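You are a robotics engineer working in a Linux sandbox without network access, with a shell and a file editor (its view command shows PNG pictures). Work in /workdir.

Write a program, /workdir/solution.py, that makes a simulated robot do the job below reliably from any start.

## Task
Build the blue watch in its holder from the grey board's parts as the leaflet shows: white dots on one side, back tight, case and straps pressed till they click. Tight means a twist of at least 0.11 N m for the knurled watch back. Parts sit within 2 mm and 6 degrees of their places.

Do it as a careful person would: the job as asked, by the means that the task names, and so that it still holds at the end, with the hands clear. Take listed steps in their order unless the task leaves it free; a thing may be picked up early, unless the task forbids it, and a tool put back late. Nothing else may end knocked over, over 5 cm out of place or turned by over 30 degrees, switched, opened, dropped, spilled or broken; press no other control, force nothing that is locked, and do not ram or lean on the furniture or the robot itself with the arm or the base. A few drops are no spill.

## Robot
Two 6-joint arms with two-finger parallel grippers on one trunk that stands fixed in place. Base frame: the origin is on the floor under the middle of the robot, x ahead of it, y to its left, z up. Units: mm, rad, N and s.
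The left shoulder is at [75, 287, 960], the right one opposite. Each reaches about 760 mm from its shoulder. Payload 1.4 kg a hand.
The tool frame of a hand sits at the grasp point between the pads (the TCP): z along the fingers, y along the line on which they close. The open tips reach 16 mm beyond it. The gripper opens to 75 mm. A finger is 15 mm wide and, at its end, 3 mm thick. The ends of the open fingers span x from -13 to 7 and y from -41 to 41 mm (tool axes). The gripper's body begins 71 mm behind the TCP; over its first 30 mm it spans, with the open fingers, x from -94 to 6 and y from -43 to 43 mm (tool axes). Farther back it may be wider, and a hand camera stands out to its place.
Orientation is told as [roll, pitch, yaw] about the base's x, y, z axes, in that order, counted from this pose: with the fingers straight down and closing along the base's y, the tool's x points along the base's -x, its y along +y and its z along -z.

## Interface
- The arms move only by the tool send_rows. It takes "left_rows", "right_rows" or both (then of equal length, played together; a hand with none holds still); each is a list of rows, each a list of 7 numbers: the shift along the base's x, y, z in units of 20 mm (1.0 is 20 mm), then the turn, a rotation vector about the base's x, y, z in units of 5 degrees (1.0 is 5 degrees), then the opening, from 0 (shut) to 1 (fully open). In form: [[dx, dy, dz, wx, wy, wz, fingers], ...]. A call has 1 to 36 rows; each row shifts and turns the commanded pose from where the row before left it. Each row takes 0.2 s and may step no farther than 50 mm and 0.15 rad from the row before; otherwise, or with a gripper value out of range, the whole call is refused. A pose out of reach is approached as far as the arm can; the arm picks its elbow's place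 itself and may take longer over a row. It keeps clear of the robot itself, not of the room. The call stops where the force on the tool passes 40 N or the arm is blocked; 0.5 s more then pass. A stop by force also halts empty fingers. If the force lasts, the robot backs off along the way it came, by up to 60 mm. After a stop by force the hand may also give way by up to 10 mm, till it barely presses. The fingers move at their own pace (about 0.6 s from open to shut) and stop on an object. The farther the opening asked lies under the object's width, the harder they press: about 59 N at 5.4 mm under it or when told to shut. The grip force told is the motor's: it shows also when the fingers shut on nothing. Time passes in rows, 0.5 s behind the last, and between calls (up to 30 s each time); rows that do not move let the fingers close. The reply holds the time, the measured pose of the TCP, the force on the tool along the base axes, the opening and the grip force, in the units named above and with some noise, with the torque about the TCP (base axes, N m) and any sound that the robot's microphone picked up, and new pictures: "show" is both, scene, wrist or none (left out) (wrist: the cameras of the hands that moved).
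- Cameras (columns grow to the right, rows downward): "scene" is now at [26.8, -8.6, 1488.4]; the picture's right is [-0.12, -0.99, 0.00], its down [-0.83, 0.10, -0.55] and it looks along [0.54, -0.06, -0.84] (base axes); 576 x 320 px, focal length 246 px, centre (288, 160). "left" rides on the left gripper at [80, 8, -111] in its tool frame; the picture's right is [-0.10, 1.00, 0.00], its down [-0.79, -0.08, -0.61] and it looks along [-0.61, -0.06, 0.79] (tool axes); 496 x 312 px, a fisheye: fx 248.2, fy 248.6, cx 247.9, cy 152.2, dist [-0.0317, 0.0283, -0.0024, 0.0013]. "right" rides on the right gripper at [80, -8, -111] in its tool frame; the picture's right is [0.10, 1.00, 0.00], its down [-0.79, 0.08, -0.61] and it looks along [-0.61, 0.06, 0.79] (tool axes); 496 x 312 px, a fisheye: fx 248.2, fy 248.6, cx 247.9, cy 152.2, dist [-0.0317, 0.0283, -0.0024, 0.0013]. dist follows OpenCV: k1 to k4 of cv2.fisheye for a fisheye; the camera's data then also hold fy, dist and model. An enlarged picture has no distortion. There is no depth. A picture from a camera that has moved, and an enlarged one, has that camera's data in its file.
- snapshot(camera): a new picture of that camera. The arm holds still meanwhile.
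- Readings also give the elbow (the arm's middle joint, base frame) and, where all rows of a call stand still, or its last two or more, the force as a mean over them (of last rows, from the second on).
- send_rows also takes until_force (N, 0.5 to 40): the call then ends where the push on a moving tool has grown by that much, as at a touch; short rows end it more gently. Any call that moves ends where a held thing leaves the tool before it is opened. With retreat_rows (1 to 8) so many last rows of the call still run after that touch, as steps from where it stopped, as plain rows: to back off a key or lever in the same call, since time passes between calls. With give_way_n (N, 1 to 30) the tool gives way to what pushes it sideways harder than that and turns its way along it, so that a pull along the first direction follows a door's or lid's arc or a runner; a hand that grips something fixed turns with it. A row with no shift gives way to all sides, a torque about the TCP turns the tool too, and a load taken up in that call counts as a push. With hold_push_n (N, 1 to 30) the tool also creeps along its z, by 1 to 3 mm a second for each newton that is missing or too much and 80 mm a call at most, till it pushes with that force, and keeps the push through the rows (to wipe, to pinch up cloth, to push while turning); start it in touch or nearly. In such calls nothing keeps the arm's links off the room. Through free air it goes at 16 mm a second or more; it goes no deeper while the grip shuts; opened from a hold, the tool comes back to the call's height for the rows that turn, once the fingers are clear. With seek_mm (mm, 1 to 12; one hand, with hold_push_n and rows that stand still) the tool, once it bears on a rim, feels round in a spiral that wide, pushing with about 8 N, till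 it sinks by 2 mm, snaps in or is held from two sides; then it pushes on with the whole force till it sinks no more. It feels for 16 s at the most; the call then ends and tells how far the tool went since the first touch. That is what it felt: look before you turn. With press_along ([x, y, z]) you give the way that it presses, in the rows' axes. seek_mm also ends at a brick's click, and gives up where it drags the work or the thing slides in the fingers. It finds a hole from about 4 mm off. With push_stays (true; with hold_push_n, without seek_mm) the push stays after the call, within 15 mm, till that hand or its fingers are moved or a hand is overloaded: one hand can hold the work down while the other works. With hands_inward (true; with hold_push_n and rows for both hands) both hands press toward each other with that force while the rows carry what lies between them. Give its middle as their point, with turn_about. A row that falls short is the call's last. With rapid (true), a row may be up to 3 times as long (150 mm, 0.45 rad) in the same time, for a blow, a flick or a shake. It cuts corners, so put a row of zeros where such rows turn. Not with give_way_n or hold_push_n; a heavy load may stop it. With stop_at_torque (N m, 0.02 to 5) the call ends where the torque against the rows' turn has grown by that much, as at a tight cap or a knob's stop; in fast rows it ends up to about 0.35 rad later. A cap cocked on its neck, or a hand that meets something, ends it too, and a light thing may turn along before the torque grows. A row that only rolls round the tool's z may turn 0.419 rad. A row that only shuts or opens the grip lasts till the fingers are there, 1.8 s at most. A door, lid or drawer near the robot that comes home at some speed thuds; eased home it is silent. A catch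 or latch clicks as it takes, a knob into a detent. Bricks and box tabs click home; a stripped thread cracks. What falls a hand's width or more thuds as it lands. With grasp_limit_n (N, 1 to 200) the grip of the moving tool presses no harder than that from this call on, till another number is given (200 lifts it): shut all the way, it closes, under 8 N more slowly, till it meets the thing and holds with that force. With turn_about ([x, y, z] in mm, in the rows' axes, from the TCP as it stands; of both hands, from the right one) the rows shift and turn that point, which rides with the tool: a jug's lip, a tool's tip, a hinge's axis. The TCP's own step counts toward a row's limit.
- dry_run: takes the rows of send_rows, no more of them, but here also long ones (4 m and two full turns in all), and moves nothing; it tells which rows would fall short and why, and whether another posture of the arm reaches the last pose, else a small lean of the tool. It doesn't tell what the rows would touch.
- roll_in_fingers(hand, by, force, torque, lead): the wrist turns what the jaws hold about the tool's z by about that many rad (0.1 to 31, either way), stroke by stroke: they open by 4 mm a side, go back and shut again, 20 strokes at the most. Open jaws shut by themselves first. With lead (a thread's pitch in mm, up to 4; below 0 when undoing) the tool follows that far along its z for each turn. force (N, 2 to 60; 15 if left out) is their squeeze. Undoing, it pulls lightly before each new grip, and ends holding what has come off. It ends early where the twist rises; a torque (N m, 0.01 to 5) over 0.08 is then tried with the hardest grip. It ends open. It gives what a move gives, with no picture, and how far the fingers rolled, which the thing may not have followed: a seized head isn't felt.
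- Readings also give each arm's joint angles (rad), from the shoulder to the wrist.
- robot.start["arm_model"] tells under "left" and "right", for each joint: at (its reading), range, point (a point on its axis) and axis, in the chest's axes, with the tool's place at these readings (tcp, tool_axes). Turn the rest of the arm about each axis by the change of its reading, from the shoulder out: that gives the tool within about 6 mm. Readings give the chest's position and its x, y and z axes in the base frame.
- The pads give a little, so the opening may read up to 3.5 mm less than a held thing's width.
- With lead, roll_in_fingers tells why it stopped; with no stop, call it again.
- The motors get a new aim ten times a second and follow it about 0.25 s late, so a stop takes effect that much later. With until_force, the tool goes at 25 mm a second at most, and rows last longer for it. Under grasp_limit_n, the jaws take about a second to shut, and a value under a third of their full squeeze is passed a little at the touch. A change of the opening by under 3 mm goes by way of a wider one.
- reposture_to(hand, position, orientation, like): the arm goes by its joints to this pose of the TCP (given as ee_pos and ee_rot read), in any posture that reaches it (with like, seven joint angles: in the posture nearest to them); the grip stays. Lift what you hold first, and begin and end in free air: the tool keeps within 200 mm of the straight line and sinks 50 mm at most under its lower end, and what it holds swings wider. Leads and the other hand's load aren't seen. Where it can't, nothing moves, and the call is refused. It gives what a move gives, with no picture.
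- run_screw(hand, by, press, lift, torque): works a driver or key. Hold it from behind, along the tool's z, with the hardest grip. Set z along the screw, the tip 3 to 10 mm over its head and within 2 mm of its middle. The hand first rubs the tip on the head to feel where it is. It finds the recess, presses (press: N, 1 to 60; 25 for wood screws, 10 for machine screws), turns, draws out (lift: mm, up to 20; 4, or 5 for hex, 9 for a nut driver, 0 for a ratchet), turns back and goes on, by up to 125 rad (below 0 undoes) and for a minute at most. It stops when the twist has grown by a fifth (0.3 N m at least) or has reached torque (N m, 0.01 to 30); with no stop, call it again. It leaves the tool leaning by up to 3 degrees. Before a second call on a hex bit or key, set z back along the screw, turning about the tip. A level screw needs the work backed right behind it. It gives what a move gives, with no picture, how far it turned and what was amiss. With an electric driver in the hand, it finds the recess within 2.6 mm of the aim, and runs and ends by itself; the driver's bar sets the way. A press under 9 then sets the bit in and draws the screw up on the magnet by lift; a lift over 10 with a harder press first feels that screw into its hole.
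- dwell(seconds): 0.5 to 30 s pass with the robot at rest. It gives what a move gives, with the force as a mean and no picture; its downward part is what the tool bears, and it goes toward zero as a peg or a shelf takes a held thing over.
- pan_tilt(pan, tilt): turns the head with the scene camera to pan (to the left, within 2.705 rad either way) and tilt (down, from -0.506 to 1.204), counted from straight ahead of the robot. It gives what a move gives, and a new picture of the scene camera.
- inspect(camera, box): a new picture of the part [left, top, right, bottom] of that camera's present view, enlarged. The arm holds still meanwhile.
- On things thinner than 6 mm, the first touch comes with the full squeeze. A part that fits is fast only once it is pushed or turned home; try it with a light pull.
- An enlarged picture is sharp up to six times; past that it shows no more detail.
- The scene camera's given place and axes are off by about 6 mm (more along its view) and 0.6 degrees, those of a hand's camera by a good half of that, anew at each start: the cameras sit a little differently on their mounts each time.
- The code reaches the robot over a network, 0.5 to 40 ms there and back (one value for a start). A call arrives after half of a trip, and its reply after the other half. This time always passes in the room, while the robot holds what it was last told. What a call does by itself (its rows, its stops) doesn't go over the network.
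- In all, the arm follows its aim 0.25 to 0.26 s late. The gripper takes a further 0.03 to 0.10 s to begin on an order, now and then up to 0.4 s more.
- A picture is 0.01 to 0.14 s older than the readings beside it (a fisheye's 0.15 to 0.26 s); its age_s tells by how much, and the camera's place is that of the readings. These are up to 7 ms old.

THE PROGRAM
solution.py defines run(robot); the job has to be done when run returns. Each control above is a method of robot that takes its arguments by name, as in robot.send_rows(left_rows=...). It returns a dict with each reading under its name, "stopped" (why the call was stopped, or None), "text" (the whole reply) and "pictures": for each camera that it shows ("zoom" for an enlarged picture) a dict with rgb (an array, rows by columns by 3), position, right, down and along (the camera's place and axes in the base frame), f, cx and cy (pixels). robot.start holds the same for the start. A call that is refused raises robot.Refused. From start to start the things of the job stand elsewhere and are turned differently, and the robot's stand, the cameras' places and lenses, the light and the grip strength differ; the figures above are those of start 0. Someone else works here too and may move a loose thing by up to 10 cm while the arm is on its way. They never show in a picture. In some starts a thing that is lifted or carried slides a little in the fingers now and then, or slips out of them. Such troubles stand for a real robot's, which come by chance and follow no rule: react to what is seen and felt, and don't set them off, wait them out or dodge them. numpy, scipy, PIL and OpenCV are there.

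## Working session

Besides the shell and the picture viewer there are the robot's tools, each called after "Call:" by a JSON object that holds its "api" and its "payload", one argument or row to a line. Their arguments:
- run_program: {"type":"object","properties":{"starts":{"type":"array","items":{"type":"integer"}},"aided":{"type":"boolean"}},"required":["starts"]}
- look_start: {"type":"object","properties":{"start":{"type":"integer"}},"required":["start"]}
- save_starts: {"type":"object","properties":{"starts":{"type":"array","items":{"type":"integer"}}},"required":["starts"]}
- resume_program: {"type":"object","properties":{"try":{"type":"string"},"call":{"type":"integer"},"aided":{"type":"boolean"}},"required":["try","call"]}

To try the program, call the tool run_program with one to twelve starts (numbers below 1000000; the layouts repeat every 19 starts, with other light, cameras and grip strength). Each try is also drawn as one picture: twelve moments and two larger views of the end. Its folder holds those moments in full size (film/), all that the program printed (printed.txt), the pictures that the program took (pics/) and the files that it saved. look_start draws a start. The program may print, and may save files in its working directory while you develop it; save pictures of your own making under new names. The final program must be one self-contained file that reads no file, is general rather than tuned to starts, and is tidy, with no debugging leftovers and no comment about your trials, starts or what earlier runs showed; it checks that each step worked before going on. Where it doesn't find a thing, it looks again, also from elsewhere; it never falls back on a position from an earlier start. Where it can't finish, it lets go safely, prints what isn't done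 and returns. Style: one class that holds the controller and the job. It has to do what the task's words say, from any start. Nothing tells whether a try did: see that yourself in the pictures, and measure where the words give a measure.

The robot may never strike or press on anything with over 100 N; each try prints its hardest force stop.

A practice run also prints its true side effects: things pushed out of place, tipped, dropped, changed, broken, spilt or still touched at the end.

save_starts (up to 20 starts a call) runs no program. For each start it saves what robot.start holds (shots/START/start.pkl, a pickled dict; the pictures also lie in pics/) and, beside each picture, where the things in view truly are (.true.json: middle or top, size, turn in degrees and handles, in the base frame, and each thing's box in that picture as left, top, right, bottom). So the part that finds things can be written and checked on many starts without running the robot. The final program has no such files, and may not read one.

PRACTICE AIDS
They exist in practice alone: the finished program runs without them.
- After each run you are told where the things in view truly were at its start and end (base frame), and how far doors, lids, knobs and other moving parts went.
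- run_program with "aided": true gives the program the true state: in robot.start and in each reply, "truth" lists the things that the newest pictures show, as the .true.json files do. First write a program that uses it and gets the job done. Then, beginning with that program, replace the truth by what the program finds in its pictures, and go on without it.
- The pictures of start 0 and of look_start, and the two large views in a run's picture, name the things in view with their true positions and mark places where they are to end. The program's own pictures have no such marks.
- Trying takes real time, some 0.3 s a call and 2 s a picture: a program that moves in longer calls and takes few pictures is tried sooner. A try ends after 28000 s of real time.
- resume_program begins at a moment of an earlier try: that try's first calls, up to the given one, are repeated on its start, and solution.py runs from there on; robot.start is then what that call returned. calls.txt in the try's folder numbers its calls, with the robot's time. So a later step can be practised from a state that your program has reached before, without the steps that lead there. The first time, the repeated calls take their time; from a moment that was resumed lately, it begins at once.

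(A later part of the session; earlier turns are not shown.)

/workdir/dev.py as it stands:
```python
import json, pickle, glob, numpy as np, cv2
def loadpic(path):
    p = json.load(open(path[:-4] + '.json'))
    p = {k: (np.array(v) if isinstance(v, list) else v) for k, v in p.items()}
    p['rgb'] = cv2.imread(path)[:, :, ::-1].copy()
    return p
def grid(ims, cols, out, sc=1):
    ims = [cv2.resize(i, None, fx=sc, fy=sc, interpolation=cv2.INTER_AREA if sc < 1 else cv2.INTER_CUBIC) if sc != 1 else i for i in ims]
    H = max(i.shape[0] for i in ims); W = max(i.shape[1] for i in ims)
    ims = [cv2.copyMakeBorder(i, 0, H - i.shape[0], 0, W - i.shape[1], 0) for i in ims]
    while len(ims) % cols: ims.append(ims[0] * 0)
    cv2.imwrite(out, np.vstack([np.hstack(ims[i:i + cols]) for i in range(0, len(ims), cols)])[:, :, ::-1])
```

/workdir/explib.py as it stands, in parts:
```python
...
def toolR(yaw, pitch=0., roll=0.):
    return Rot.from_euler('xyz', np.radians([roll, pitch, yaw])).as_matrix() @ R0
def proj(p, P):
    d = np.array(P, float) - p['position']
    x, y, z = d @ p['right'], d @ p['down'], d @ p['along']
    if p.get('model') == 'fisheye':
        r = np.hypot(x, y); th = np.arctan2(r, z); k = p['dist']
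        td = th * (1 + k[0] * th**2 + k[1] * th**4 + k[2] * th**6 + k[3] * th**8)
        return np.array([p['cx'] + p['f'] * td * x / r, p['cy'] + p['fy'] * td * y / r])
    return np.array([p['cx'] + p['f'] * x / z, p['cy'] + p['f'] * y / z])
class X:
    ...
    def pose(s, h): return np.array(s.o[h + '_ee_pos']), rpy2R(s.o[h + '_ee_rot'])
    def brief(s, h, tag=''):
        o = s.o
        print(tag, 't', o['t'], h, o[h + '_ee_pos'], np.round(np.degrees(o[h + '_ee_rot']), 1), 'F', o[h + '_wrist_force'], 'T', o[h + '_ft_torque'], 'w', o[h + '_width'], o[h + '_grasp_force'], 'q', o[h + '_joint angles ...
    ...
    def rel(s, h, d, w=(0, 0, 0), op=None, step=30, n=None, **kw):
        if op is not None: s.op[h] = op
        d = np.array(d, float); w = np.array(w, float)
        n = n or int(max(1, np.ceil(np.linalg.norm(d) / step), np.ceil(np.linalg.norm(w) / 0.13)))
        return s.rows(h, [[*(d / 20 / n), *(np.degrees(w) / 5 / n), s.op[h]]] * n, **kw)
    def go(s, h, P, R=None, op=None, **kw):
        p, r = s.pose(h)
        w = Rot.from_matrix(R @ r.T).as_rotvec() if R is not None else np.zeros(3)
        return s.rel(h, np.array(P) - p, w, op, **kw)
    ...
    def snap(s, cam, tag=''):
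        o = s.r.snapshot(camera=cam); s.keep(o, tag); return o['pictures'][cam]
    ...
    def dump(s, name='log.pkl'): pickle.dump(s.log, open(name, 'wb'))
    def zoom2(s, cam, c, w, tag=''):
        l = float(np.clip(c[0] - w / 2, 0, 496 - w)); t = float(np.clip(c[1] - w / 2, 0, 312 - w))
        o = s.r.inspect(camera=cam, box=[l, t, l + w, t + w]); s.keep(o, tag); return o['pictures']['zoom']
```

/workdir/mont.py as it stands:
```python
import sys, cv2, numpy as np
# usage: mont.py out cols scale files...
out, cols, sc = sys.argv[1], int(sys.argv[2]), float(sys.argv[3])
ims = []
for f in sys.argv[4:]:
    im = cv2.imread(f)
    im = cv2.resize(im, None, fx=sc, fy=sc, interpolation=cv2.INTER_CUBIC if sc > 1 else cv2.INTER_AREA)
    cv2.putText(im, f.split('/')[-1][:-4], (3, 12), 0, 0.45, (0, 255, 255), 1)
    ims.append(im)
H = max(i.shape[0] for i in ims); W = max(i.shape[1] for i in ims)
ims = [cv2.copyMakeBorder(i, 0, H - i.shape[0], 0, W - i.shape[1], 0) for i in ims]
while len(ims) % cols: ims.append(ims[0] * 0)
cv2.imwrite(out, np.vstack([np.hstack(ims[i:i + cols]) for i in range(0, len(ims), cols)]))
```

View /workdir/tmp/m.png

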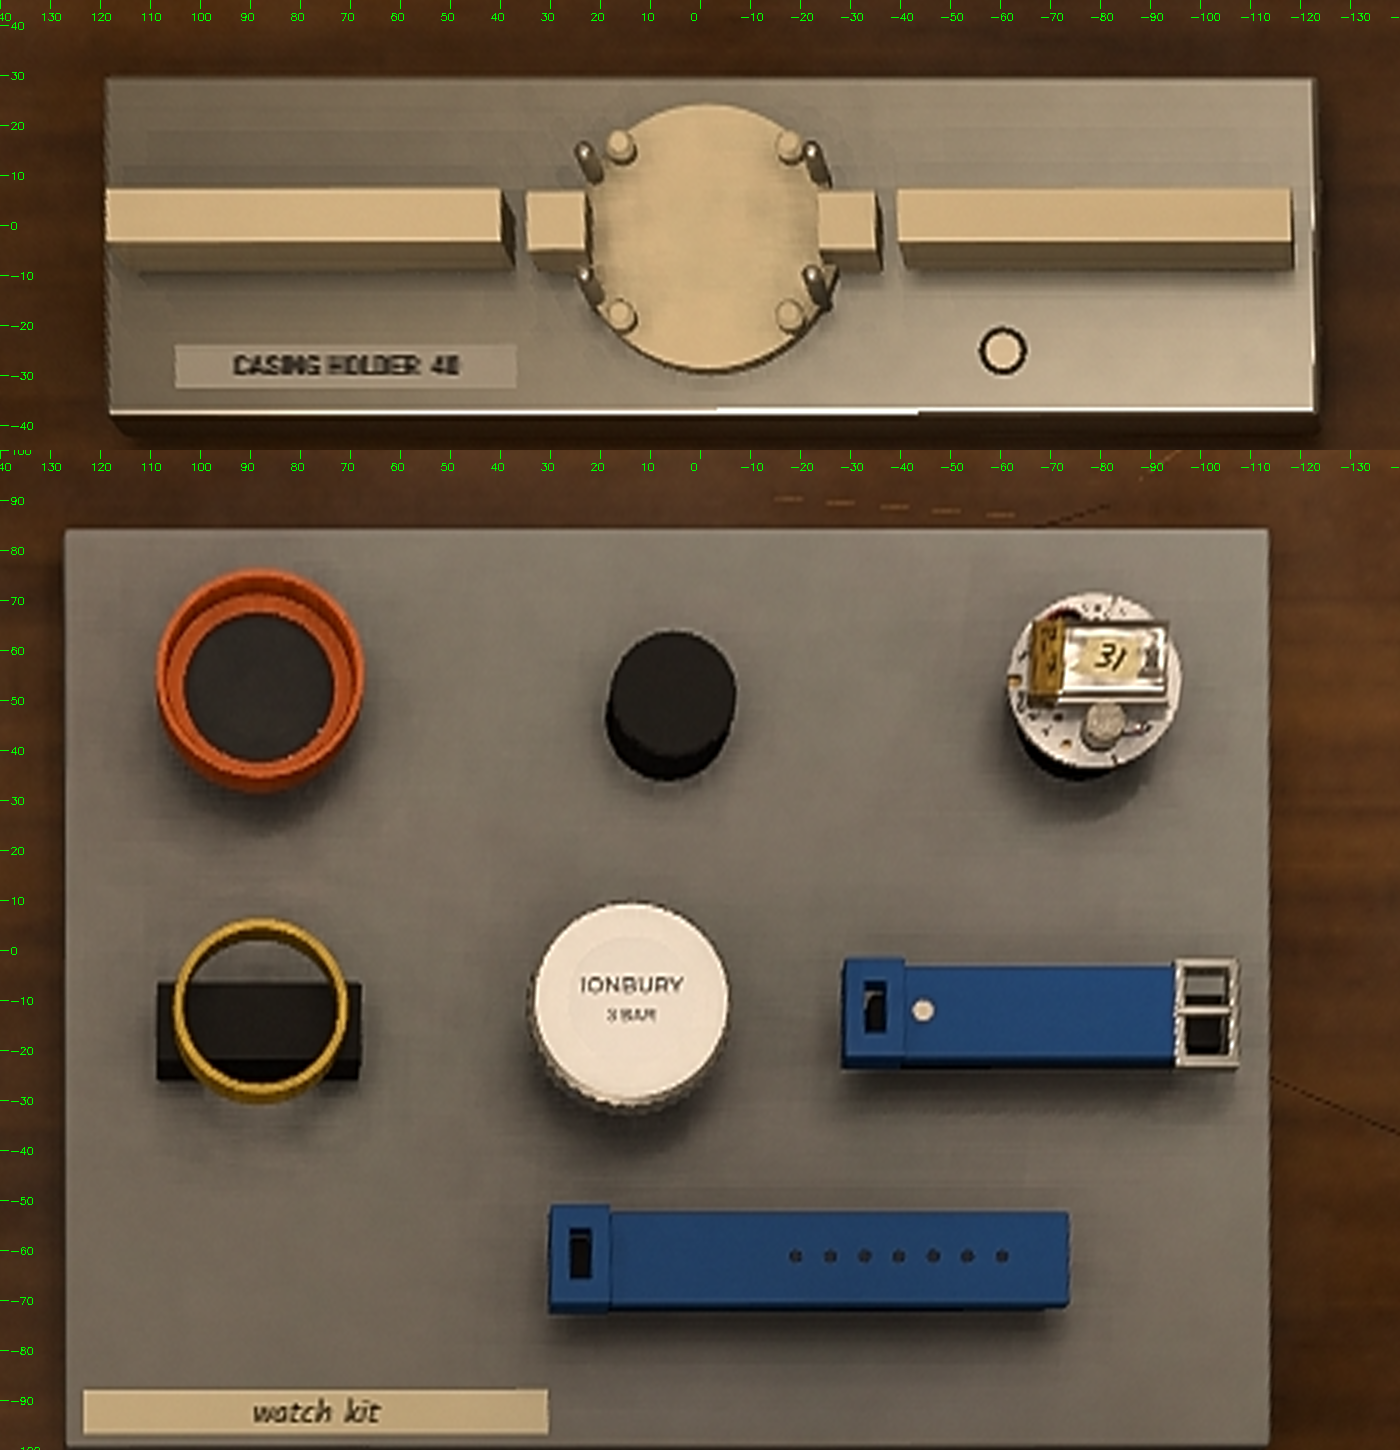

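```bash
cd /workdir; cat > eng.py <<'EOF'
"""Offline engine for measuring shapes."""
import numpy as np, cv2
from scipy.spatial.transform import Rotation as Rot
def T(R=np.eye(3), p=(0, 0, 0)):
    M = np.eye(4); M[:3, :3] = R; M[:3, 3] = p; return M
def TV(v): return T(Rot.from_rotvec(v[3:]).as_matrix(), v[:3])
def TZ(p, yaw): return T(Rot.from_euler('z', yaw, degrees=True).as_matrix(), p)
def app(M, P): return P @ M[:3, :3].T + M[:3, 3]
inv = np.linalg.inv
def camT(p):
    R = np.array([p['right'], p['down'], p['along']], float).T
    u, _, vt = np.linalg.svd(R)
    return T(u @ vt, p['position'])
def project(p, C):
    x, y, z = C[..., 0], C[..., 1], C[..., 2]
    if p.get('model') == 'fisheye':
        r = np.hypot(x, y) + 1e-9; th = np.arctan2(r, z); k = p['dist']; t2 = th * th
        s = th * (1 + t2 * (k[0] + t2 * (k[1] + t2 * (k[2] + t2 * k[3])))) / r
        return np.stack([p['cx'] + p['f'] * s * x, p['cy'] + p['fy'] * s * y], -1) - OFF
    z = np.maximum(z, 1)
    return np.stack([p['cx'] + p['f'] * x / z, p['cy'] + p['f'] * y / z], -1) - OFF
OFF = 0.0
def box(x0, x1, y0, y1, z0, z1, e='tvb'): return dict(k='box', lo=np.array([x0, y0, z0], float), hi=np.array([x1, y1, z1], float), e=e)
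def tube(x, y, r, z0, z1, ri=0., e='tbi'): return dict(k='tube', c=np.array([x, y], float), r=r, ri=ri, z0=z0, z1=z1, e=e)
def outline(solids, counts=None, step=2.):
    P, Tn, I = [], [], []; cn = []
    def N(L):
        n = counts[len(cn)] if counts else max(1, int(L / step)); cn.append(n); return n
    def seg(a, b, i):
        a, b = np.array(a, float), np.array(b, float); L = np.linalg.norm(b - a) + 1e-9; n = N(L)
        t = (np.arange(n) + .5) / n
        P.append(a + t[:, None] * (b - a)); Tn.append(np.tile((b - a) / L, (n, 1))); I.append(np.full(n, i))
    def circ(c, r, z, i):
        n = N(max(2 * np.pi * r, 10 * step)); a = (np.arange(n) + .5) / n * 2 * np.pi
        P.append(np.c_[c[0] + r * np.cos(a), c[1] + r * np.sin(a), a * 0 + z]); Tn.append(np.c_[-np.sin(a), np.cos(a), a * 0]); I.append(np.full(n, i))
    for i, s in enumerate(solids):
        if s['k'] == 'box':
            (x0, y0, z0), (x1, y1, z1) = s['lo'], s['hi']; c = [(x0, y0), (x1, y0), (x1, y1), (x0, y1)]
            for j in range(4):
                if 't' in s['e']: seg((*c[j], z1), (*c[(j + 1) % 4], z1), i)
                if 'b' in s['e']: seg((*c[j], z0), (*c[(j + 1) % 4], z0), i)
                if 'v' in s['e']: seg((*c[j], z0), (*c[j], z1), i)
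        else:
            if 't' in s['e']: circ(s['c'], s['r'], s['z1'], i)
            if 'b' in s['e']: circ(s['c'], s['r'], s['z0'], i)
            if s['ri'] and 'i' in s['e']: circ(s['c'], s['ri'], s['z1'], i)
            if s['ri'] and 'j' in s['e']: circ(s['c'], s['ri'], s['z0'], i)
    return np.vstack(P), np.vstack(Tn), np.concatenate(I), cn
def hidden(solids, eye, P, m=0.08):
    D = eye - P; D = np.where(np.abs(D) < 1e-9, 1e-9, D); out = np.zeros(len(P), bool)
    for s in solids:
        if s.get('ghost'): continue
        if s['k'] == 'box':
            a, b = (s['lo'] + m - P) / D, (s['hi'] - m - P) / D
            t0, t1 = np.minimum(a, b).max(1), np.maximum(a, b).min(1)
            if (s['hi'] - s['lo']).min() > 2 * m: out |= (t1 > np.maximum(t0, 0)) & (t0 < 1)
        elif s['z1'] - s['z0'] > 2 * m:
            a, b = (s['z0'] + m - P[:, 2]) / D[:, 2], (s['z1'] - m - P[:, 2]) / D[:, 2]
            t0, t1 = np.clip(np.minimum(a, b), 0, 1), np.clip(np.maximum(a, b), 0, 1)
            Q = P[:, :2] - s['c']; d = D[:, :2]
            tm = np.clip(-(Q * d).sum(1) / (d * d).sum(1), t0, t1)
            rad = lambda t: np.linalg.norm(Q + t[:, None] * d, axis=1)
            out |= (t1 > t0) & (rad(tm) < s['r'] - m) & (np.maximum(rad(t0), rad(t1)) > s['ri'] + m)
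    return out
def prep(p):
    if 'img' not in p: p['img'] = cv2.GaussianBlur(p['rgb'].astype('f4'), (0, 0), 0.7)
    return p['img']
def seen(p, M, solids, P, Tn):
    """M: body->camera"""
    uv = project(p, app(M, P)); t = project(p, app(M, P + .1 * Tn)) - uv
    L = np.linalg.norm(t, axis=1) + 1e-9; t /= L[:, None]; n = np.c_[-t[:, 1], t[:, 0]]
    H, W = p['rgb'].shape[:2]
    ok = (uv[:, 0] > 4) & (uv[:, 0] < W - 5) & (uv[:, 1] > 4) & (uv[:, 1] < H - 5) & (app(M, P)[:, 2] > 20)
    ok &= ~hidden(solids, inv(M)[:3, 3], P)
    if 'mask' in p:
        i = np.clip(np.round(uv).astype(int), 0, [W - 1, H - 1]); ok &= p['mask'][i[:, 1], i[:, 0]] == 0
    return uv, n, ok
def measure(p, uv, n, half):
    img = prep(p); s = np.arange(-half - 2, half + 3.); t = np.c_[n[:, 1], -n[:, 0]]
    prof = 0
    for k in (-1.5, 0, 1.5):
        q = (uv[:, None] + k * t[:, None] + s[None, :, None] * n[:, None]).astype('f4')
        prof = prof + cv2.remap(img, q[..., 0], q[..., 1], cv2.INTER_LINEAR, borderMode=cv2.BORDER_REPLICATE) / 3
    g = np.linalg.norm(prof[:, 2:] - prof[:, :-2], axis=2); s = s[2:-2]
    a, b, c = g[:, :-2], g[:, 1:-1], g[:, 2:]
    sc = np.where((b >= a) & (b > c), b / (b + 15) * np.exp(-.5 * (s / (half * .8))**2), 0)
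    j = sc.argmax(1); r = np.arange(len(j)); a, b, c = a[r, j], b[r, j], c[r, j]
    d = s[j] + np.clip(.5 * (a - c) / np.minimum(a - 2 * b + c, -1e-6), -.5, .5)
    return d, np.where(sc[r, j] > 0, b, 0)
def coarse(pics, M, solids, span=16, yaws=np.arange(-6, 7, 2.), stepmm=1.):
    P, Tn, I, _ = outline(solids, step=3.); g = np.arange(-span, span + .01, stepmm); G = np.stack(np.meshgrid(g, g, indexing='ij'), -1).reshape(-1, 2)
    best = (-1e9, None); tens = []
    for p in pics:
        ppm = p['f'] / np.linalg.norm(M[:3, 3]); sg = max(.7, ppm * stepmm * .4)
        im = cv2.GaussianBlur(p['rgb'].astype('f4'), (0, 0), sg)
        gx, gy = cv2.Sobel(im, -1, 1, 0) * sg / 8, cv2.Sobel(im, -1, 0, 1) * sg / 8
        a, b, c = (gx * gx).sum(2), (gx * gy).sum(2), (gy * gy).sum(2); nrm = a + c + 9
        tens.append(np.dstack([(a - c) / nrm, 2 * b / nrm]))
    for yaw in yaws:
        My = M @ TZ([0, 0, 0], yaw); S = 0
        for p, ten in zip(pics, tens):
            uv, n, ok = seen(p, My, solids, P, Tn)
            if not ok.any(): continue
            Q = P[ok]; n = n[ok]; uv = uv[ok]
            J = np.stack([project(p, app(My, Q + e)) - uv for e in np.eye(3)[:2]], -1)
            q = (uv[:, None] + np.einsum('nij,gj->ngi', J, G)).astype('f4')
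            v = cv2.remap(ten, q[..., 0], q[..., 1], cv2.INTER_NEAREST)
            S = S + (v[..., 0] * (n[:, :1]**2 - n[:, 1:]**2) + v[..., 1] * (2 * n[:, :1] * n[:, 1:])).sum(0)
        k = np.argmax(S)
        if S[k] > best[0]: best = (S[k], My @ T(p=[*G[k], 0]))
    return best[1]
def bundle(groups, model, par, free, wins=(2., 1., .6, .4), prior=(5, .06), step=1.5, verbose=True, psig=1.):
    """groups: list of [pics, M(body->camera)]; model(par)->solids. Refines M's and par[free]."""
    par0 = dict(par)
    for win in wins:
      for it in range(2):
        sol = model(par); P, Tn, I, cn = outline(sol, step=step); dP = []
        for k in free:
            q = dict(par); q[k] += 1e-3; dP.append((outline(model(q), cn)[0] - P) / 1e-3)
        nf = len(free); rowsJ, rowsr, rowsw, rowsc, owner = [], [], [], [], []
        for gi, g in enumerate(groups):
            M = g[1]
            for p in g[0]:
                uv, n, ok = seen(p, M, sol, P, Tn)
                if not ok.any(): continue
                ppm = p['f'] / np.linalg.norm(M[:3, 3]); half = max(2, int(win * ppm))
                d, st = measure(p, uv[ok], n[ok], half); Q = P[ok]; n = n[ok]; uv = uv[ok]
                G = np.stack([((project(p, app(M, Q + .01 * e)) - uv) * n).sum(1) / .01 for e in np.eye(3)], -1)
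                J = np.zeros((len(Q), nf + 6 * len(groups)))
                for j in range(nf): J[:, j] = (G * dP[j][ok]).sum(1)
                J[:, nf + 6 * gi:nf + 6 * gi + 3] = G; J[:, nf + 6 * gi + 3:nf + 6 * gi + 6] = np.cross(Q, G)
                rowsJ.append(J); rowsr.append(d); rowsw.append((st > 4) * st / (st + 15)); rowsc.append(np.full(len(d), max(half * .35, .6))); owner.append(np.full(len(d), gi))
        J, r, w, c, owner = map(np.concatenate, (rowsJ, rowsr, rowsw, rowsc, owner))
        L = np.r_[np.full(nf, 1 / psig**2), np.tile([1 / prior[0]**2] * 3 + [1 / prior[1]**2] * 3, len(groups))]
        x = np.zeros(J.shape[1]); b0 = np.zeros(J.shape[1]); b0[:nf] = [par0[k] - par[k] for k in free]
        for _ in range(8):
            ww = w / (1 + ((r - J @ x) / c)**2)**2
            A = (J.T * ww) @ J + np.diag(L); x = np.linalg.solve(A, (J.T * ww) @ r + L * b0)
        for j, k in enumerate(free): par[k] += x[j]
        for gi, g in enumerate(groups): g[1] = g[1] @ TV(x[nf + 6 * gi:nf + 6 * gi + 6])
    res = r - J @ x
    if verbose:
        sd = np.sqrt(np.diag(np.linalg.inv(A)))
        print(' '.join(f'{k}={par[k]:.2f}({sd[j]:.2f})' for j, k in enumerate(free)))
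        print('mad', [round(float(np.median(np.abs(res[(owner == gi) & (w > 0)]))), 2) for gi in range(len(groups))])
    return par
def draw(p, M, solids, sc=1, col=(0, 255, 0), im=None, gain=1.3):
    if im is None: im = cv2.resize(np.clip(p['rgb'] * gain, 0, 255).astype('u1'), None, fx=sc, fy=sc, interpolation=cv2.INTER_CUBIC)
    P, Tn, I, _ = outline(solids, step=.8); uv, n, ok = seen(p, M, solids, P, Tn)
    for u in (uv[ok] + .5) * sc - .5: cv2.circle(im, tuple(np.round(u * 16).astype(int)), 8, col, -1, cv2.LINE_AA, 4)
    return im
EOF
cat > cal_holder.py <<'EOF'
from dev import *; from eng import *
par = dict(ph=10., dr=27., dz=13., bx=6., b0=23.6, b1=35.6, bz=20., rx=5.5, r0=40.5, r1=121., r2=120., rz=22., pg=17.2, pr=3., pz=16., pr2=2.2, pz2=17., dx=-23., dy=-61., d1=3.6, d2=5., l0=38., l1=108., l2=-30., l3=-21.,ix=12.,iy=23.,ir=1.6,iz=23.)
def model(q):
    globals().update(q)
    S = [box(-35, 35, -125, 125, 0, ph, 't'), tube(0, 0, dr, ph, dz), tube(dx, dy, d2, ph, ph + .1, d1, 'ti'), box(l2, l3, l0, l1, ph, ph + .05, 't'),
         box(-bx, bx, b0, b1, ph, bz), box(-bx, bx, -b1, -b0, ph, bz), box(-rx, rx, r0, r1, ph, rz), box(-rx, rx, -r2, -r0, ph, rz)]
    for a in (-1, 1):
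        for b in (-1, 1):
            S += [tube(a * pg, b * pg, pr, dz, pz, e='b'), tube(a * pg, b * pg, pr2, pz, pz2, e='t'), tube(a * ix, b * iy, ir, ph, iz, e='')]
    return S
if __name__ == '__main__':
    L = pickle.load(open('runs/003_start2/log.pkl', 'rb')) + pickle.load(open('runs/004_start2/log.pkl', 'rb'))
    W = T(p=[410, 160, 780]); groups = []
    for tag in ['holder0', 'holder90', 'holder_side']:
        pics = [e['pic'] for e in L if e['tag'] == tag]; groups.append([pics, inv(camT(pics[0])) @ W])
    pics = [loadpic('runs/002_start2/pics/012_zoom.png')]; groups.append([pics, inv(camT(pics[0])) @ W])
    for g in groups: g[1] = coarse(g[0][:1], g[1], model(par), span=24)
    bundle(groups, model, par, [], wins=(4, 3, 2, 1.5))
    bundle(groups, model, par, [k for k in par if k[0] != 'i'], wins=(2, 1.5, 1, 1, .6, .4))
    ims = []
    for g in groups:
        E = W @ inv(g[1]) @ inv(camT(g[0][0])); C = camT(g[0][0])
        print(np.round((E @ C - C)[:3, 3], 1), np.round(np.degrees(Rot.from_matrix(E[:3, :3]).as_rotvec()), 2))
        for p in g[0]: ims.append(draw(p, g[1], model(par)))
    grid(ims, 4, 'tmp/m.png')
EOF
python3 cal_holder.py
```

```text
mad [0.45, 0.79, 1.01, 0.24]
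ph=10.43(0.44) dr=27.16(0.02) dz=13.85(0.44) bx=5.94(0.03) b0=23.84(0.05) b1=35.72(0.04) bz=19.75(0.44) rx=5.39(0.03) r0=40.50(0.04) r1=120.67(0.21) r2=120.41(0.18) rz=21.76(0.44) pg=17.40(0.03) pr=3.04(0.05) pz=16.00(1.00) pr2=2.97(0.03) pz2=16.23(0.44) dx=-22.85(0.15) dy=-60.70(0.15) d1=2.92(0.16) d2=4.20(0.13) l0=40.09(0.09) l1=108.15(0.95) l2=-29.49(0.10) l3=-20.47(0.07)
mad [0.27, 0.61, 0.68, 0.12]
[ 5.3 -0.  -0.9] [ 2.47  0.79 -0.42]
[ 9.6 -1.8  0.3] [2.18 2.08 0.62]
[5.4 6.8 0.1] [2.51 1.29 0.43]
[-14.4   7.3  16.9] [-0.67 -0.23 -0.41]
```

View /workdir/tmp/m.png

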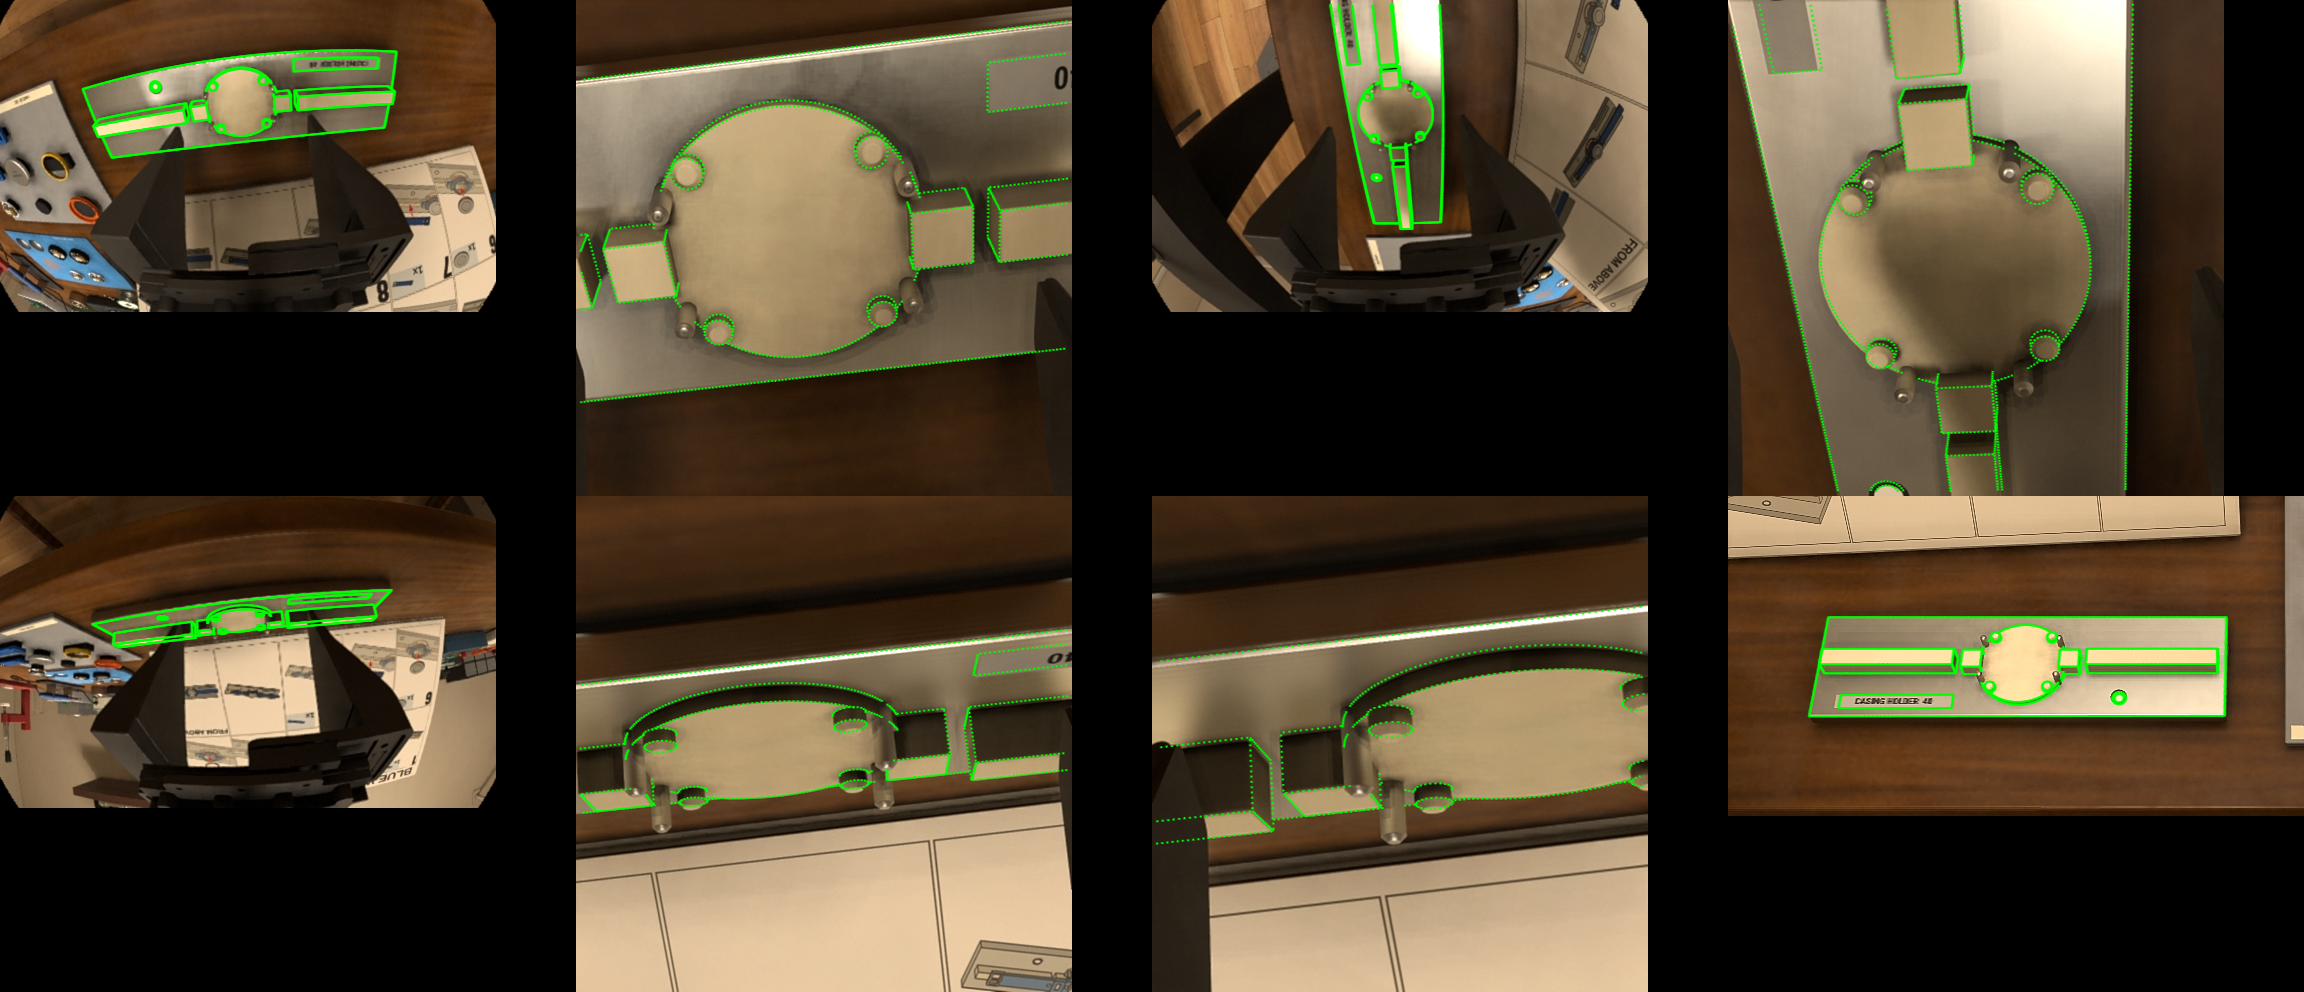

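```bash
cd /workdir
cat > e3.py <<'EOF'
def run(robot):
    x = X(robot)
    x.go('left', [330, 40, 890], toolR(0)); x.brief('left')
    x.go('right', [300, -250, 950], toolR(30))
    x.go('right', [290, -110, 870], toolR(80, -45)); x.brief('right')
    for op in (1, .5, 0):
        x.rel('left', [0, 0, 0], op=op, n=4); x.brief('left')
        p = x.snap('right', 'fside')
        x.zoom2('right', proj(p, x.pose('left')[0]), 100, 'fside')
        p = x.snap('left', 'fown')
        x.zoom2('left', (248, 135), 200, 'fown')
    x.go('left', [330, 40, 890], toolR(70), op=.5); x.brief('left')
    p = x.snap('right', 'ffront')
    x.zoom2('right', proj(p, x.pose('left')[0]), 120, 'ffront')
    x.go('right', [300, -350, 950], toolR(0))
    x.go('left', [410, 160, 850], toolR(-90), op=.6); x.brief('left')
    x.rel('left', [0, 0, 0], n=3); x.brief('left', 'still')
    x.rel('left', [0, 0, 0], n=3); x.brief('left', 'still')
    for ax in range(3):
        for sg in (1, -1):
            for k in range(8):
                x.rel('left', np.eye(3)[ax] * sg * 1.0); x.brief('left', f'ax{ax} {sg}')
    x.dump()
EOF
cat explib.py e3.py > solution.py
```

```text
(no output)
```

Call:
{"api": "run_program", "payload": {
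  "starts": [2]
}}

```text
start 2: the program ran to its end; ended at 60 s after 73 calls; force stops 0; side effects: none; picture: runs/005_start2/film.png
truly, at the start (base frame, mm): orange bezel middle [510.0, -40.0, 797.0], turned -90.0 degrees; round display board middle [510.0, -210.0, 798.0], turned -90.0 degrees; yellow retaining ring middle [443.0, -40.0, 797.0], turned -90.0 degrees; blue watch case middle [477.0, -375.0, 786.0], turned -160.0 degrees; knurled watch back middle [443.0, -115.0, 798.0], turned -90.0 degrees; buckle strap middle [443.0, -199.0, 797.0], turned -90.0 degrees; holed strap middle [393.0, -152.0, 797.0], turned 90.0 degrees; watch holder middle [410.0, 160.0, 793.0], turned -90.0 degrees; watch kit board middle [455.0, -125.0, 787.0], turned -90.0 degrees; watch leaflet middle [596.0, 244.0, 913.0], turned -87.0 degrees
truly, at the end (base frame, mm): orange bezel middle [510.0, -40.0, 797.0], turned -90.0 degrees; round display board middle [510.0, -210.0, 798.0], turned -90.0 degrees; yellow retaining ring middle [443.0, -40.0, 797.0], turned -90.0 degrees; blue watch case middle [477.0, -375.0, 786.0], turned -160.0 degrees; knurled watch back middle [443.0, -115.0, 798.0], turned -90.0 degrees; buckle strap middle [443.0, -199.0, 797.0], turned -90.0 degrees; holed strap middle [393.0, -152.0, 797.0], turned 90.0 degrees; watch holder middle [410.0, 160.0, 793.0], turned -90.0 degrees; watch leaflet middle [596.0, 244.0, 913.0], turned -87.0 degrees; watch kit board middle [455.0, -125.0, 787.0], turned -90.0 degrees; antistatic brush middle [669.0, -75.0, 786.0], turned 0.0 degrees; smudged case back middle [630.0, -318.0, 785.0], turned -90.0 degrees; case back middle [630.0, -270.0, 785.0], turned -90.0 degrees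; circuit board middle [640.0, -150.0, 790.0], turned -90.0 degrees; open watch head middle [640.0, -150.0, 789.0], turned -90.0 degrees; circuit board middle [635.0, -205.0, 790.0], turned -55.0 degrees
 [0.48, 0.581, 0.0, 1.59, 0.991, 1.564, -1.087] 
ax2 1 t 49.3 left [410.8, 160.7, 852.0] [ -1.2   0.3 -89.8] F [-0.8, 0.7, -0.2] T [-0.01, 0.0, -0.01] w 45.0 0.1 q [0.48, 0.581, 0.0, 1.588, 0.993, 1.566, -1.089] 
ax2 1 t 50.1 left [411.3, 160.4, 853.3] [ -1.2   0.2 -89.8] F [-1.2, 0.5, -0.1] T [0.02, -0.02, 0.01] w 45.0 0.0 q [0.478, 0.581, 0.0, 1.583, 0.998, 1.566, -1.089] 
ax2 1 t 50.8 left [411.3, 160.3, 853.2] [ -1.2   0.2 -89.8] F [-1.0, -0.2, -0.2] T [0.01, -0.02, -0.01] w 45.0 0.0 q [0.478, 0.581, 0.0, 1.583, 0.998, 1.566, -1.089] 
ax2 1 t 51.6 left [410.9, 160.5, 853.4] [ -1.3   0.3 -89.8] F [-0.9, 0.0, -0.1] T [-0.02, 0.01, 0.01] w 45.0 0.1 q [0.48, 0.581, 0.0, 1.583, 1.0, 1.566, -1.089] 
ax2 1 t 52.3 left [410.5, 160.7, 853.8] [ -1.4   0.4 -89.8] F [-0.4, 0.0, -0.6] T [0.0, -0.02, -0.01] w 45.0 0.0 q [0.48, 0.581, 0.0, 1.583, 1.004, 1.566, -1.089] 
ax2 1 t 53.0 left [410.3, 160.9, 854.4] [ -1.5   0.4 -89.8] F [0.1, 0.6, -0.6] T [0.0, 0.0, 0.0] w 45.0 0.2 q [0.48, 0.581, 0.0, 1.58, 1.007, 1.566, -1.089] 
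ax2 1 t 53.8 left [409.6, 161.0, 855.2] [ -1.6   0.4 -89.8] F [0.0, 0.3, -0.3] T [-0.04, -0.02, 0.0] w 45.0 0.1 q [0.48, 0.579, 0.0, 1.58, 1.011, 1.566, -1.087] 
ax2 -1 t 54.5 left [409.7, 160.6, 854.9] [ -1.6   0.4 -89.8] F [-1.3, 1.3, 0.2] T [-0.01, 0.0, -0.04] w 45.0 0.0 q [0.48, 0.581, 0.0, 1.58, 1.011, 1.566, -1.087] 
ax2 -1 t 55.3 left [409.8, 160.5, 855.0] [ -1.5   0.4 -89.8] F [0.2, -0.6, -0.8] T [0.01, 0.01, -0.05] w 45.0 0.0 q [0.48, 0.579, 0.0, 1.58, 1.009, 1.566, -1.087] 
ax2 -1 t 56.0 left [410.1, 160.5, 854.8] [ -1.5   0.4 -89.8] F [0.9, -0.2, 0.4] T [0.04, -0.01, -0.01] w 45.0 0.1 q [0.48, 0.581, 0.0, 1.58, 1.009, 1.566, -1.087] 
ax2 -1 t 56.8 left [410.4, 160.3, 854.7] [ -1.4   0.4 -89.8] F [0.7, -0.5, 0.5] T [0.01, -0.01, -0.02] w 45.0 0.0 q [0.48, 0.581, 0.0, 1.58, 1.007, 1.566, -1.087] 
ax2 -1 t 57.5 left [411.3, 159.6, 854.6] [ -1.2   0.2 -89.8] F [1.6, -0.3, -0.1] T [0.0, 0.03, -0.02] w 45.0 0.1 q [0.482, 0.579, 0.0, 1.58, 1.002, 1.566, -1.087] 
ax2 -1 t 58.2 left [411.3, 159.7, 854.5] [ -1.2   0.2 -89.8] F [2.1, -0.1, -0.4] T [0.04, 0.01, -0.02] w 45.0 0.1 q [0.482, 0.581, 0.0, 1.58, 1.002, 1.566, -1.087] 
ax2 -1 t 59.0 left [412.4, 159.4, 854.1] [ -1.    0.1 -89.8] F [0.6, -0.4, 0.3] T [0.0, 0.02, -0.02] w 45.0 0.0 q [0.48, 0.581, 0.0, 1.58, 0.997, 1.566, -1.087] 
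ax2 -1 t 59.7 left [412.3, 159.1, 854.1] [ -1.    0.1 -89.8] F [-0.1, -0.2, -0.2] T [0.02, 0.0, 0.02] w 45.0 0.0 q [0.48, 0.581, 0.0, 1.58, 0.997, 1.566, -1.087]
```

```bash
cd /workdir; sed -e 's/ T \[[^]]*\]//' -e 's/ left / /' -e 's/ w 45.0 0\..//' runs/005_start2/printed.txt | head -44 | cut -c1-130; p=runs/005_start2/pics; python3 mont.py tmp/m.png 4 0.85 $p/*_zoom.png
```

```text
 t 1.6 [327.7, 41.4, 892.6] [ 0.1 -0.2 -0.1] F [-2.2, 1.0, -0.2] w 74.9 0.1 q [0.695, 0.55, 0.0, 1.47, 1.121, 1.574, 0.693] 
 t 6.2 right [294.0, -111.3, 871.1] [ -0.5 -45.2  79.4] F [0.9, 0.4, 0.6] w 75.0 0.0 q [0.445, -0.106, 0.0, 2.505, 0.202, 0.967, -
 t 7.6 [328.2, 41.2, 892.8] [ 0.1 -0.3  0. ] F [-1.6, 0.6, 0.4] w 74.9 0.1 q [0.695, 0.55, 0.0, 1.468, 1.121, 1.574, 0.693] 
 t 9.3 [328.9, 40.6, 891.7] [ 0.2 -0.2  0. ] F [-1.0, 0.5, -0.9] w 37.8 0.0 q [0.695, 0.557, 0.0, 1.461, 1.124, 1.576, 0.693] 
 t 11.0 [329.9, 40.1, 891.6] [-0.1 -0.2  0. ] F [0.0, 0.6, 0.8] w 0.0 38.5 q [0.693, 0.557, 0.0, 1.461, 1.119, 1.573, 0.693] 
 t 13.7 [329.8, 40.1, 884.6] [ 0.7  0.1 69.8] F [0.1, 0.0, -0.5] w 38.2 0.1 q [0.651, 0.398, 0.0, 1.73, 1.026, 1.566, 1.871] 
 t 21.9 [409.4, 158.4, 847.9] [ -1.6   0.4 -89.7] F [-2.0, 0.6, 0.0] q [0.485, 0.593, 0.0, 1.587, 0.99, 1.564, -1.08] 
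still t 23.0 [409.7, 158.3, 848.1] [ -1.5   0.4 -89.7] F [0.2, -0.3, -1.1] q [0.485, 0.593, 0.0, 1.587, 0.99, 1.564, -1.08] 
still t 24.2 [409.8, 158.3, 848.2] [ -1.5   0.4 -89.7] F [-0.3, -0.6, -0.3] q [0.485, 0.593, 0.0, 1.587, 0.99, 1.564, -1.08] 
ax0 1 t 24.9 [409.8, 158.7, 848.4] [ -1.6   0.4 -89.6] F [-1.2, -0.6, 0.0] q [0.483, 0.593, 0.0, 1.587, 0.991, 1.564, -1.08] 
ax0 1 t 25.6 [409.9, 158.7, 848.4] [ -1.5   0.4 -89.6] F [-1.2, -0.6, -1.2] q [0.483, 0.592, 0.0, 1.587, 0.99, 1.564, -1.08] 
ax0 1 t 26.4 [411.3, 158.4, 849.1] [ -1.4   0.3 -89.6] F [-1.1, 0.5, -0.1] q [0.483, 0.593, 0.0, 1.583, 0.99, 1.564, -1.08] 
ax0 1 t 27.1 [412.9, 157.7, 850.3] [ -1.1   0.2 -89.6] F [-1.4, 0.4, -0.1] q [0.482, 0.593, 0.0, 1.576, 0.991, 1.564, -1.082] 
ax0 1 t 27.9 [414.3, 157.4, 852.2] [ -0.9   0.1 -89.6] F [0.5, 0.2, -0.4] q [0.482, 0.593, 0.0, 1.569, 0.995, 1.564, -1.082] 
ax0 1 t 28.6 [415.4, 157.8, 853.1] [ -0.9   0.1 -89.6] F [-0.8, -0.5, -0.8] q [0.48, 0.593, 0.0, 1.566, 0.997, 1.564, -1.084] 
ax0 1 t 29.3 [416.8, 157.4, 854.0] [ -0.7   0.  -89.6] F [-1.2, 0.1, -0.9] q [0.48, 0.593, 0.0, 1.559, 0.998, 1.566, -1.084] 
ax0 1 t 30.1 [418.7, 157.6, 854.1] [ -0.5  -0.1 -89.6] F [-0.6, 0.1, -1.3] q [0.476, 0.597, 0.0, 1.553, 0.998, 1.566, -1.087] 
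ax0 -1 t 30.8 [418.0, 157.5, 854.1] [ -0.6  -0.1 -89.6] F [-1.7, 0.9, -0.8] q [0.478, 0.597, 0.0, 1.553, 1.0, 1.566, -1.087] 
ax0 -1 t 31.6 [418.1, 156.9, 854.4] [ -0.6  -0.1 -89.7] F [0.1, -0.5, 0.5] q [0.478, 0.597, 0.0, 1.553, 1.0, 1.564, -1.086] 
ax0 -1 t 32.3 [417.9, 157.0, 854.2] [ -0.6  -0.1 -89.7] F [0.4, -0.9, 1.2] q [0.478, 0.595, 0.0, 1.555, 1.0, 1.564, -1.086] 
ax0 -1 t 33.0 [415.7, 157.9, 852.4] [ -0.9   0.1 -89.7] F [-0.4, -1.2, 0.5] q [0.478, 0.595, 0.0, 1.562, 0.998, 1.564, -1.086] 
ax0 -1 t 33.8 [414.0, 158.3, 851.0] [ -1.2   0.2 -89.7] F [1.4, 0.5, -0.6] q [0.48, 0.595, 0.0, 1.569, 0.997, 1.564, -1.086] 
ax0 -1 t 34.5 [414.0, 158.3, 851.0] [ -1.2   0.2 -89.7] F [1.2, -0.1, -0.4] q [0.48, 0.595, 0.0, 1.569, 0.997, 1.564, -1.086] 
ax0 -1 t 35.3 [412.3, 158.8, 850.0] [ -1.4   0.4 -89.8] F [1.3, -0.2, 0.1] q [0.482, 0.595, 0.0, 1.574, 0.997, 1.564, -1.086] 
ax0 -1 t 36.0 [410.7, 159.7, 848.8] [ -1.6   0.4 -89.8] F [1.1, -0.5, -0.2] q [0.482, 0.593, 0.0, 1.583, 0.993, 1.564, -1.086] 
ax1 1 t 36.8 [410.8, 160.4, 849.2] [ -1.6   0.4 -89.7] F [1.5, -0.6, 0.0] q [0.48, 0.592, 0.0, 1.583, 0.993, 1.564, -1.086] 
ax1 1 t 37.5 [410.8, 160.4, 849.1] [ -1.6   0.4 -89.7] F [1.5, 0.1, -0.4] q [0.48, 0.592, 0.0, 1.583, 0.993, 1.564, -1.086] 
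ax1 1 t 38.2 [410.0, 161.6, 848.5] [ -1.6   0.4 -89.6] F [1.5, -1.1, -0.1] q [0.478, 0.588, 0.0, 1.593, 0.99, 1.566, -1.087] 
ax1 1 t 39.0 [409.7, 161.8, 848.8] [ -1.6   0.5 -89.7] F [1.8, -0.8, 0.4] q [0.478, 0.586, 0.0, 1.593, 0.99, 1.566, -1.087] 
ax1 1 t 39.7 [409.3, 162.4, 848.5] [ -1.6   0.5 -89.6] F [1.6, -1.2, 0.3] q [0.476, 0.586, 0.0, 1.595, 0.99, 1.566, -1.087] 
ax1 1 t 40.5 [409.7, 163.6, 849.2] [ -1.6   0.4 -89.6] F [2.5, -1.2, -0.8] q [0.473, 0.583, 0.0, 1.599, 0.988, 1.566, -1.091] 
ax1 1 t 41.2 [409.4, 164.9, 849.1] [ -1.6   0.5 -89.6] F [1.8, -0.5, -0.4] q [0.471, 0.581, 0.0, 1.602, 0.988, 1.566, -1.094] 
ax1 1 t 41.9 [409.3, 165.0, 849.1] [ -1.7   0.5 -89.6] F [1.4, -0.2, -0.5] q [0.471, 0.581, 0.0, 1.602, 0.988, 1.566, -1.093] 
ax1 -1 t 42.7 [409.3, 165.0, 849.1] [ -1.7   0.5 -89.6] F [1.2, -0.8, 0.8] q [0.471, 0.581, 0.0, 1.602, 0.988, 1.566, -1.093] 
ax1 -1 t 43.4 [409.6, 164.7, 849.0] [ -1.6   0.4 -89.6] F [0.8, -0.5, -0.2] q [0.471, 0.581, 0.0, 1.602, 0.986, 1.566, -1.093] 
ax1 -1 t 44.2 [409.3, 164.3, 849.2] [ -1.6   0.4 -89.7] F [1.0, 0.1, -0.6] q [0.473, 0.581, 0.0, 1.602, 0.986, 1.566, -1.093] 
ax1 -1 t 44.9 [409.0, 163.5, 849.0] [ -1.6   0.5 -89.8] F [0.4, 0.1, -0.5] q [0.475, 0.581, 0.0, 1.602, 0.988, 1.566, -1.093] 
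ax1 -1 t 45.6 [409.9, 162.9, 849.8] [ -1.4   0.4 -89.8] F [-0.6, -0.5, -0.1] q [0.475, 0.581, 0.0, 1.597, 0.988, 1.566, -1.093] 
ax1 -1 t 46.4 [409.9, 162.1, 849.8] [ -1.4   0.3 -89.9] F [-0.1, 0.4, -0.9] q [0.476, 0.581, 0.0, 1.597, 0.988, 1.566, -1.093] 
ax1 -1 t 47.1 [410.7, 161.5, 851.3] [ -1.3   0.3 -89.8] F [-0.5, 0.9, -0.1] q [0.476, 0.581, 0.0, 1.592, 0.991, 1.566, -1.091] 
ax1 -1 t 47.9 [410.5, 160.7, 850.9] [ -1.3   0.3 -89.8] F [-1.4, 0.9, -0.4] q [0.48, 0.581, 0.0, 1.592, 0.99, 1.564, -1.089] 
ax2 1 t 48.6 [410.6, 160.7, 851.7] [ -1.3   0.3 -89.8] F [-0.6, 0.6, -0.7] q [0.48, 0.581, 0.0, 1.59, 0.991, 1.564, -1.087] 
ax2 1 t 49.3 [410.8, 160.7, 852.0] [ -1.2   0.3 -89.8] F [-0.8, 0.7, -0.2] q [0.48, 0.581, 0.0, 1.588, 0.993, 1.566, -1.089] 
ax2 1 t 50.1 [411.3, 160.4, 853.3] [ -1.2   0.2 -89.8] F [-1.2, 0.5, -0.1] q [0.478, 0.581, 0.0, 1.583, 0.998, 1.566, -1.089] 
```

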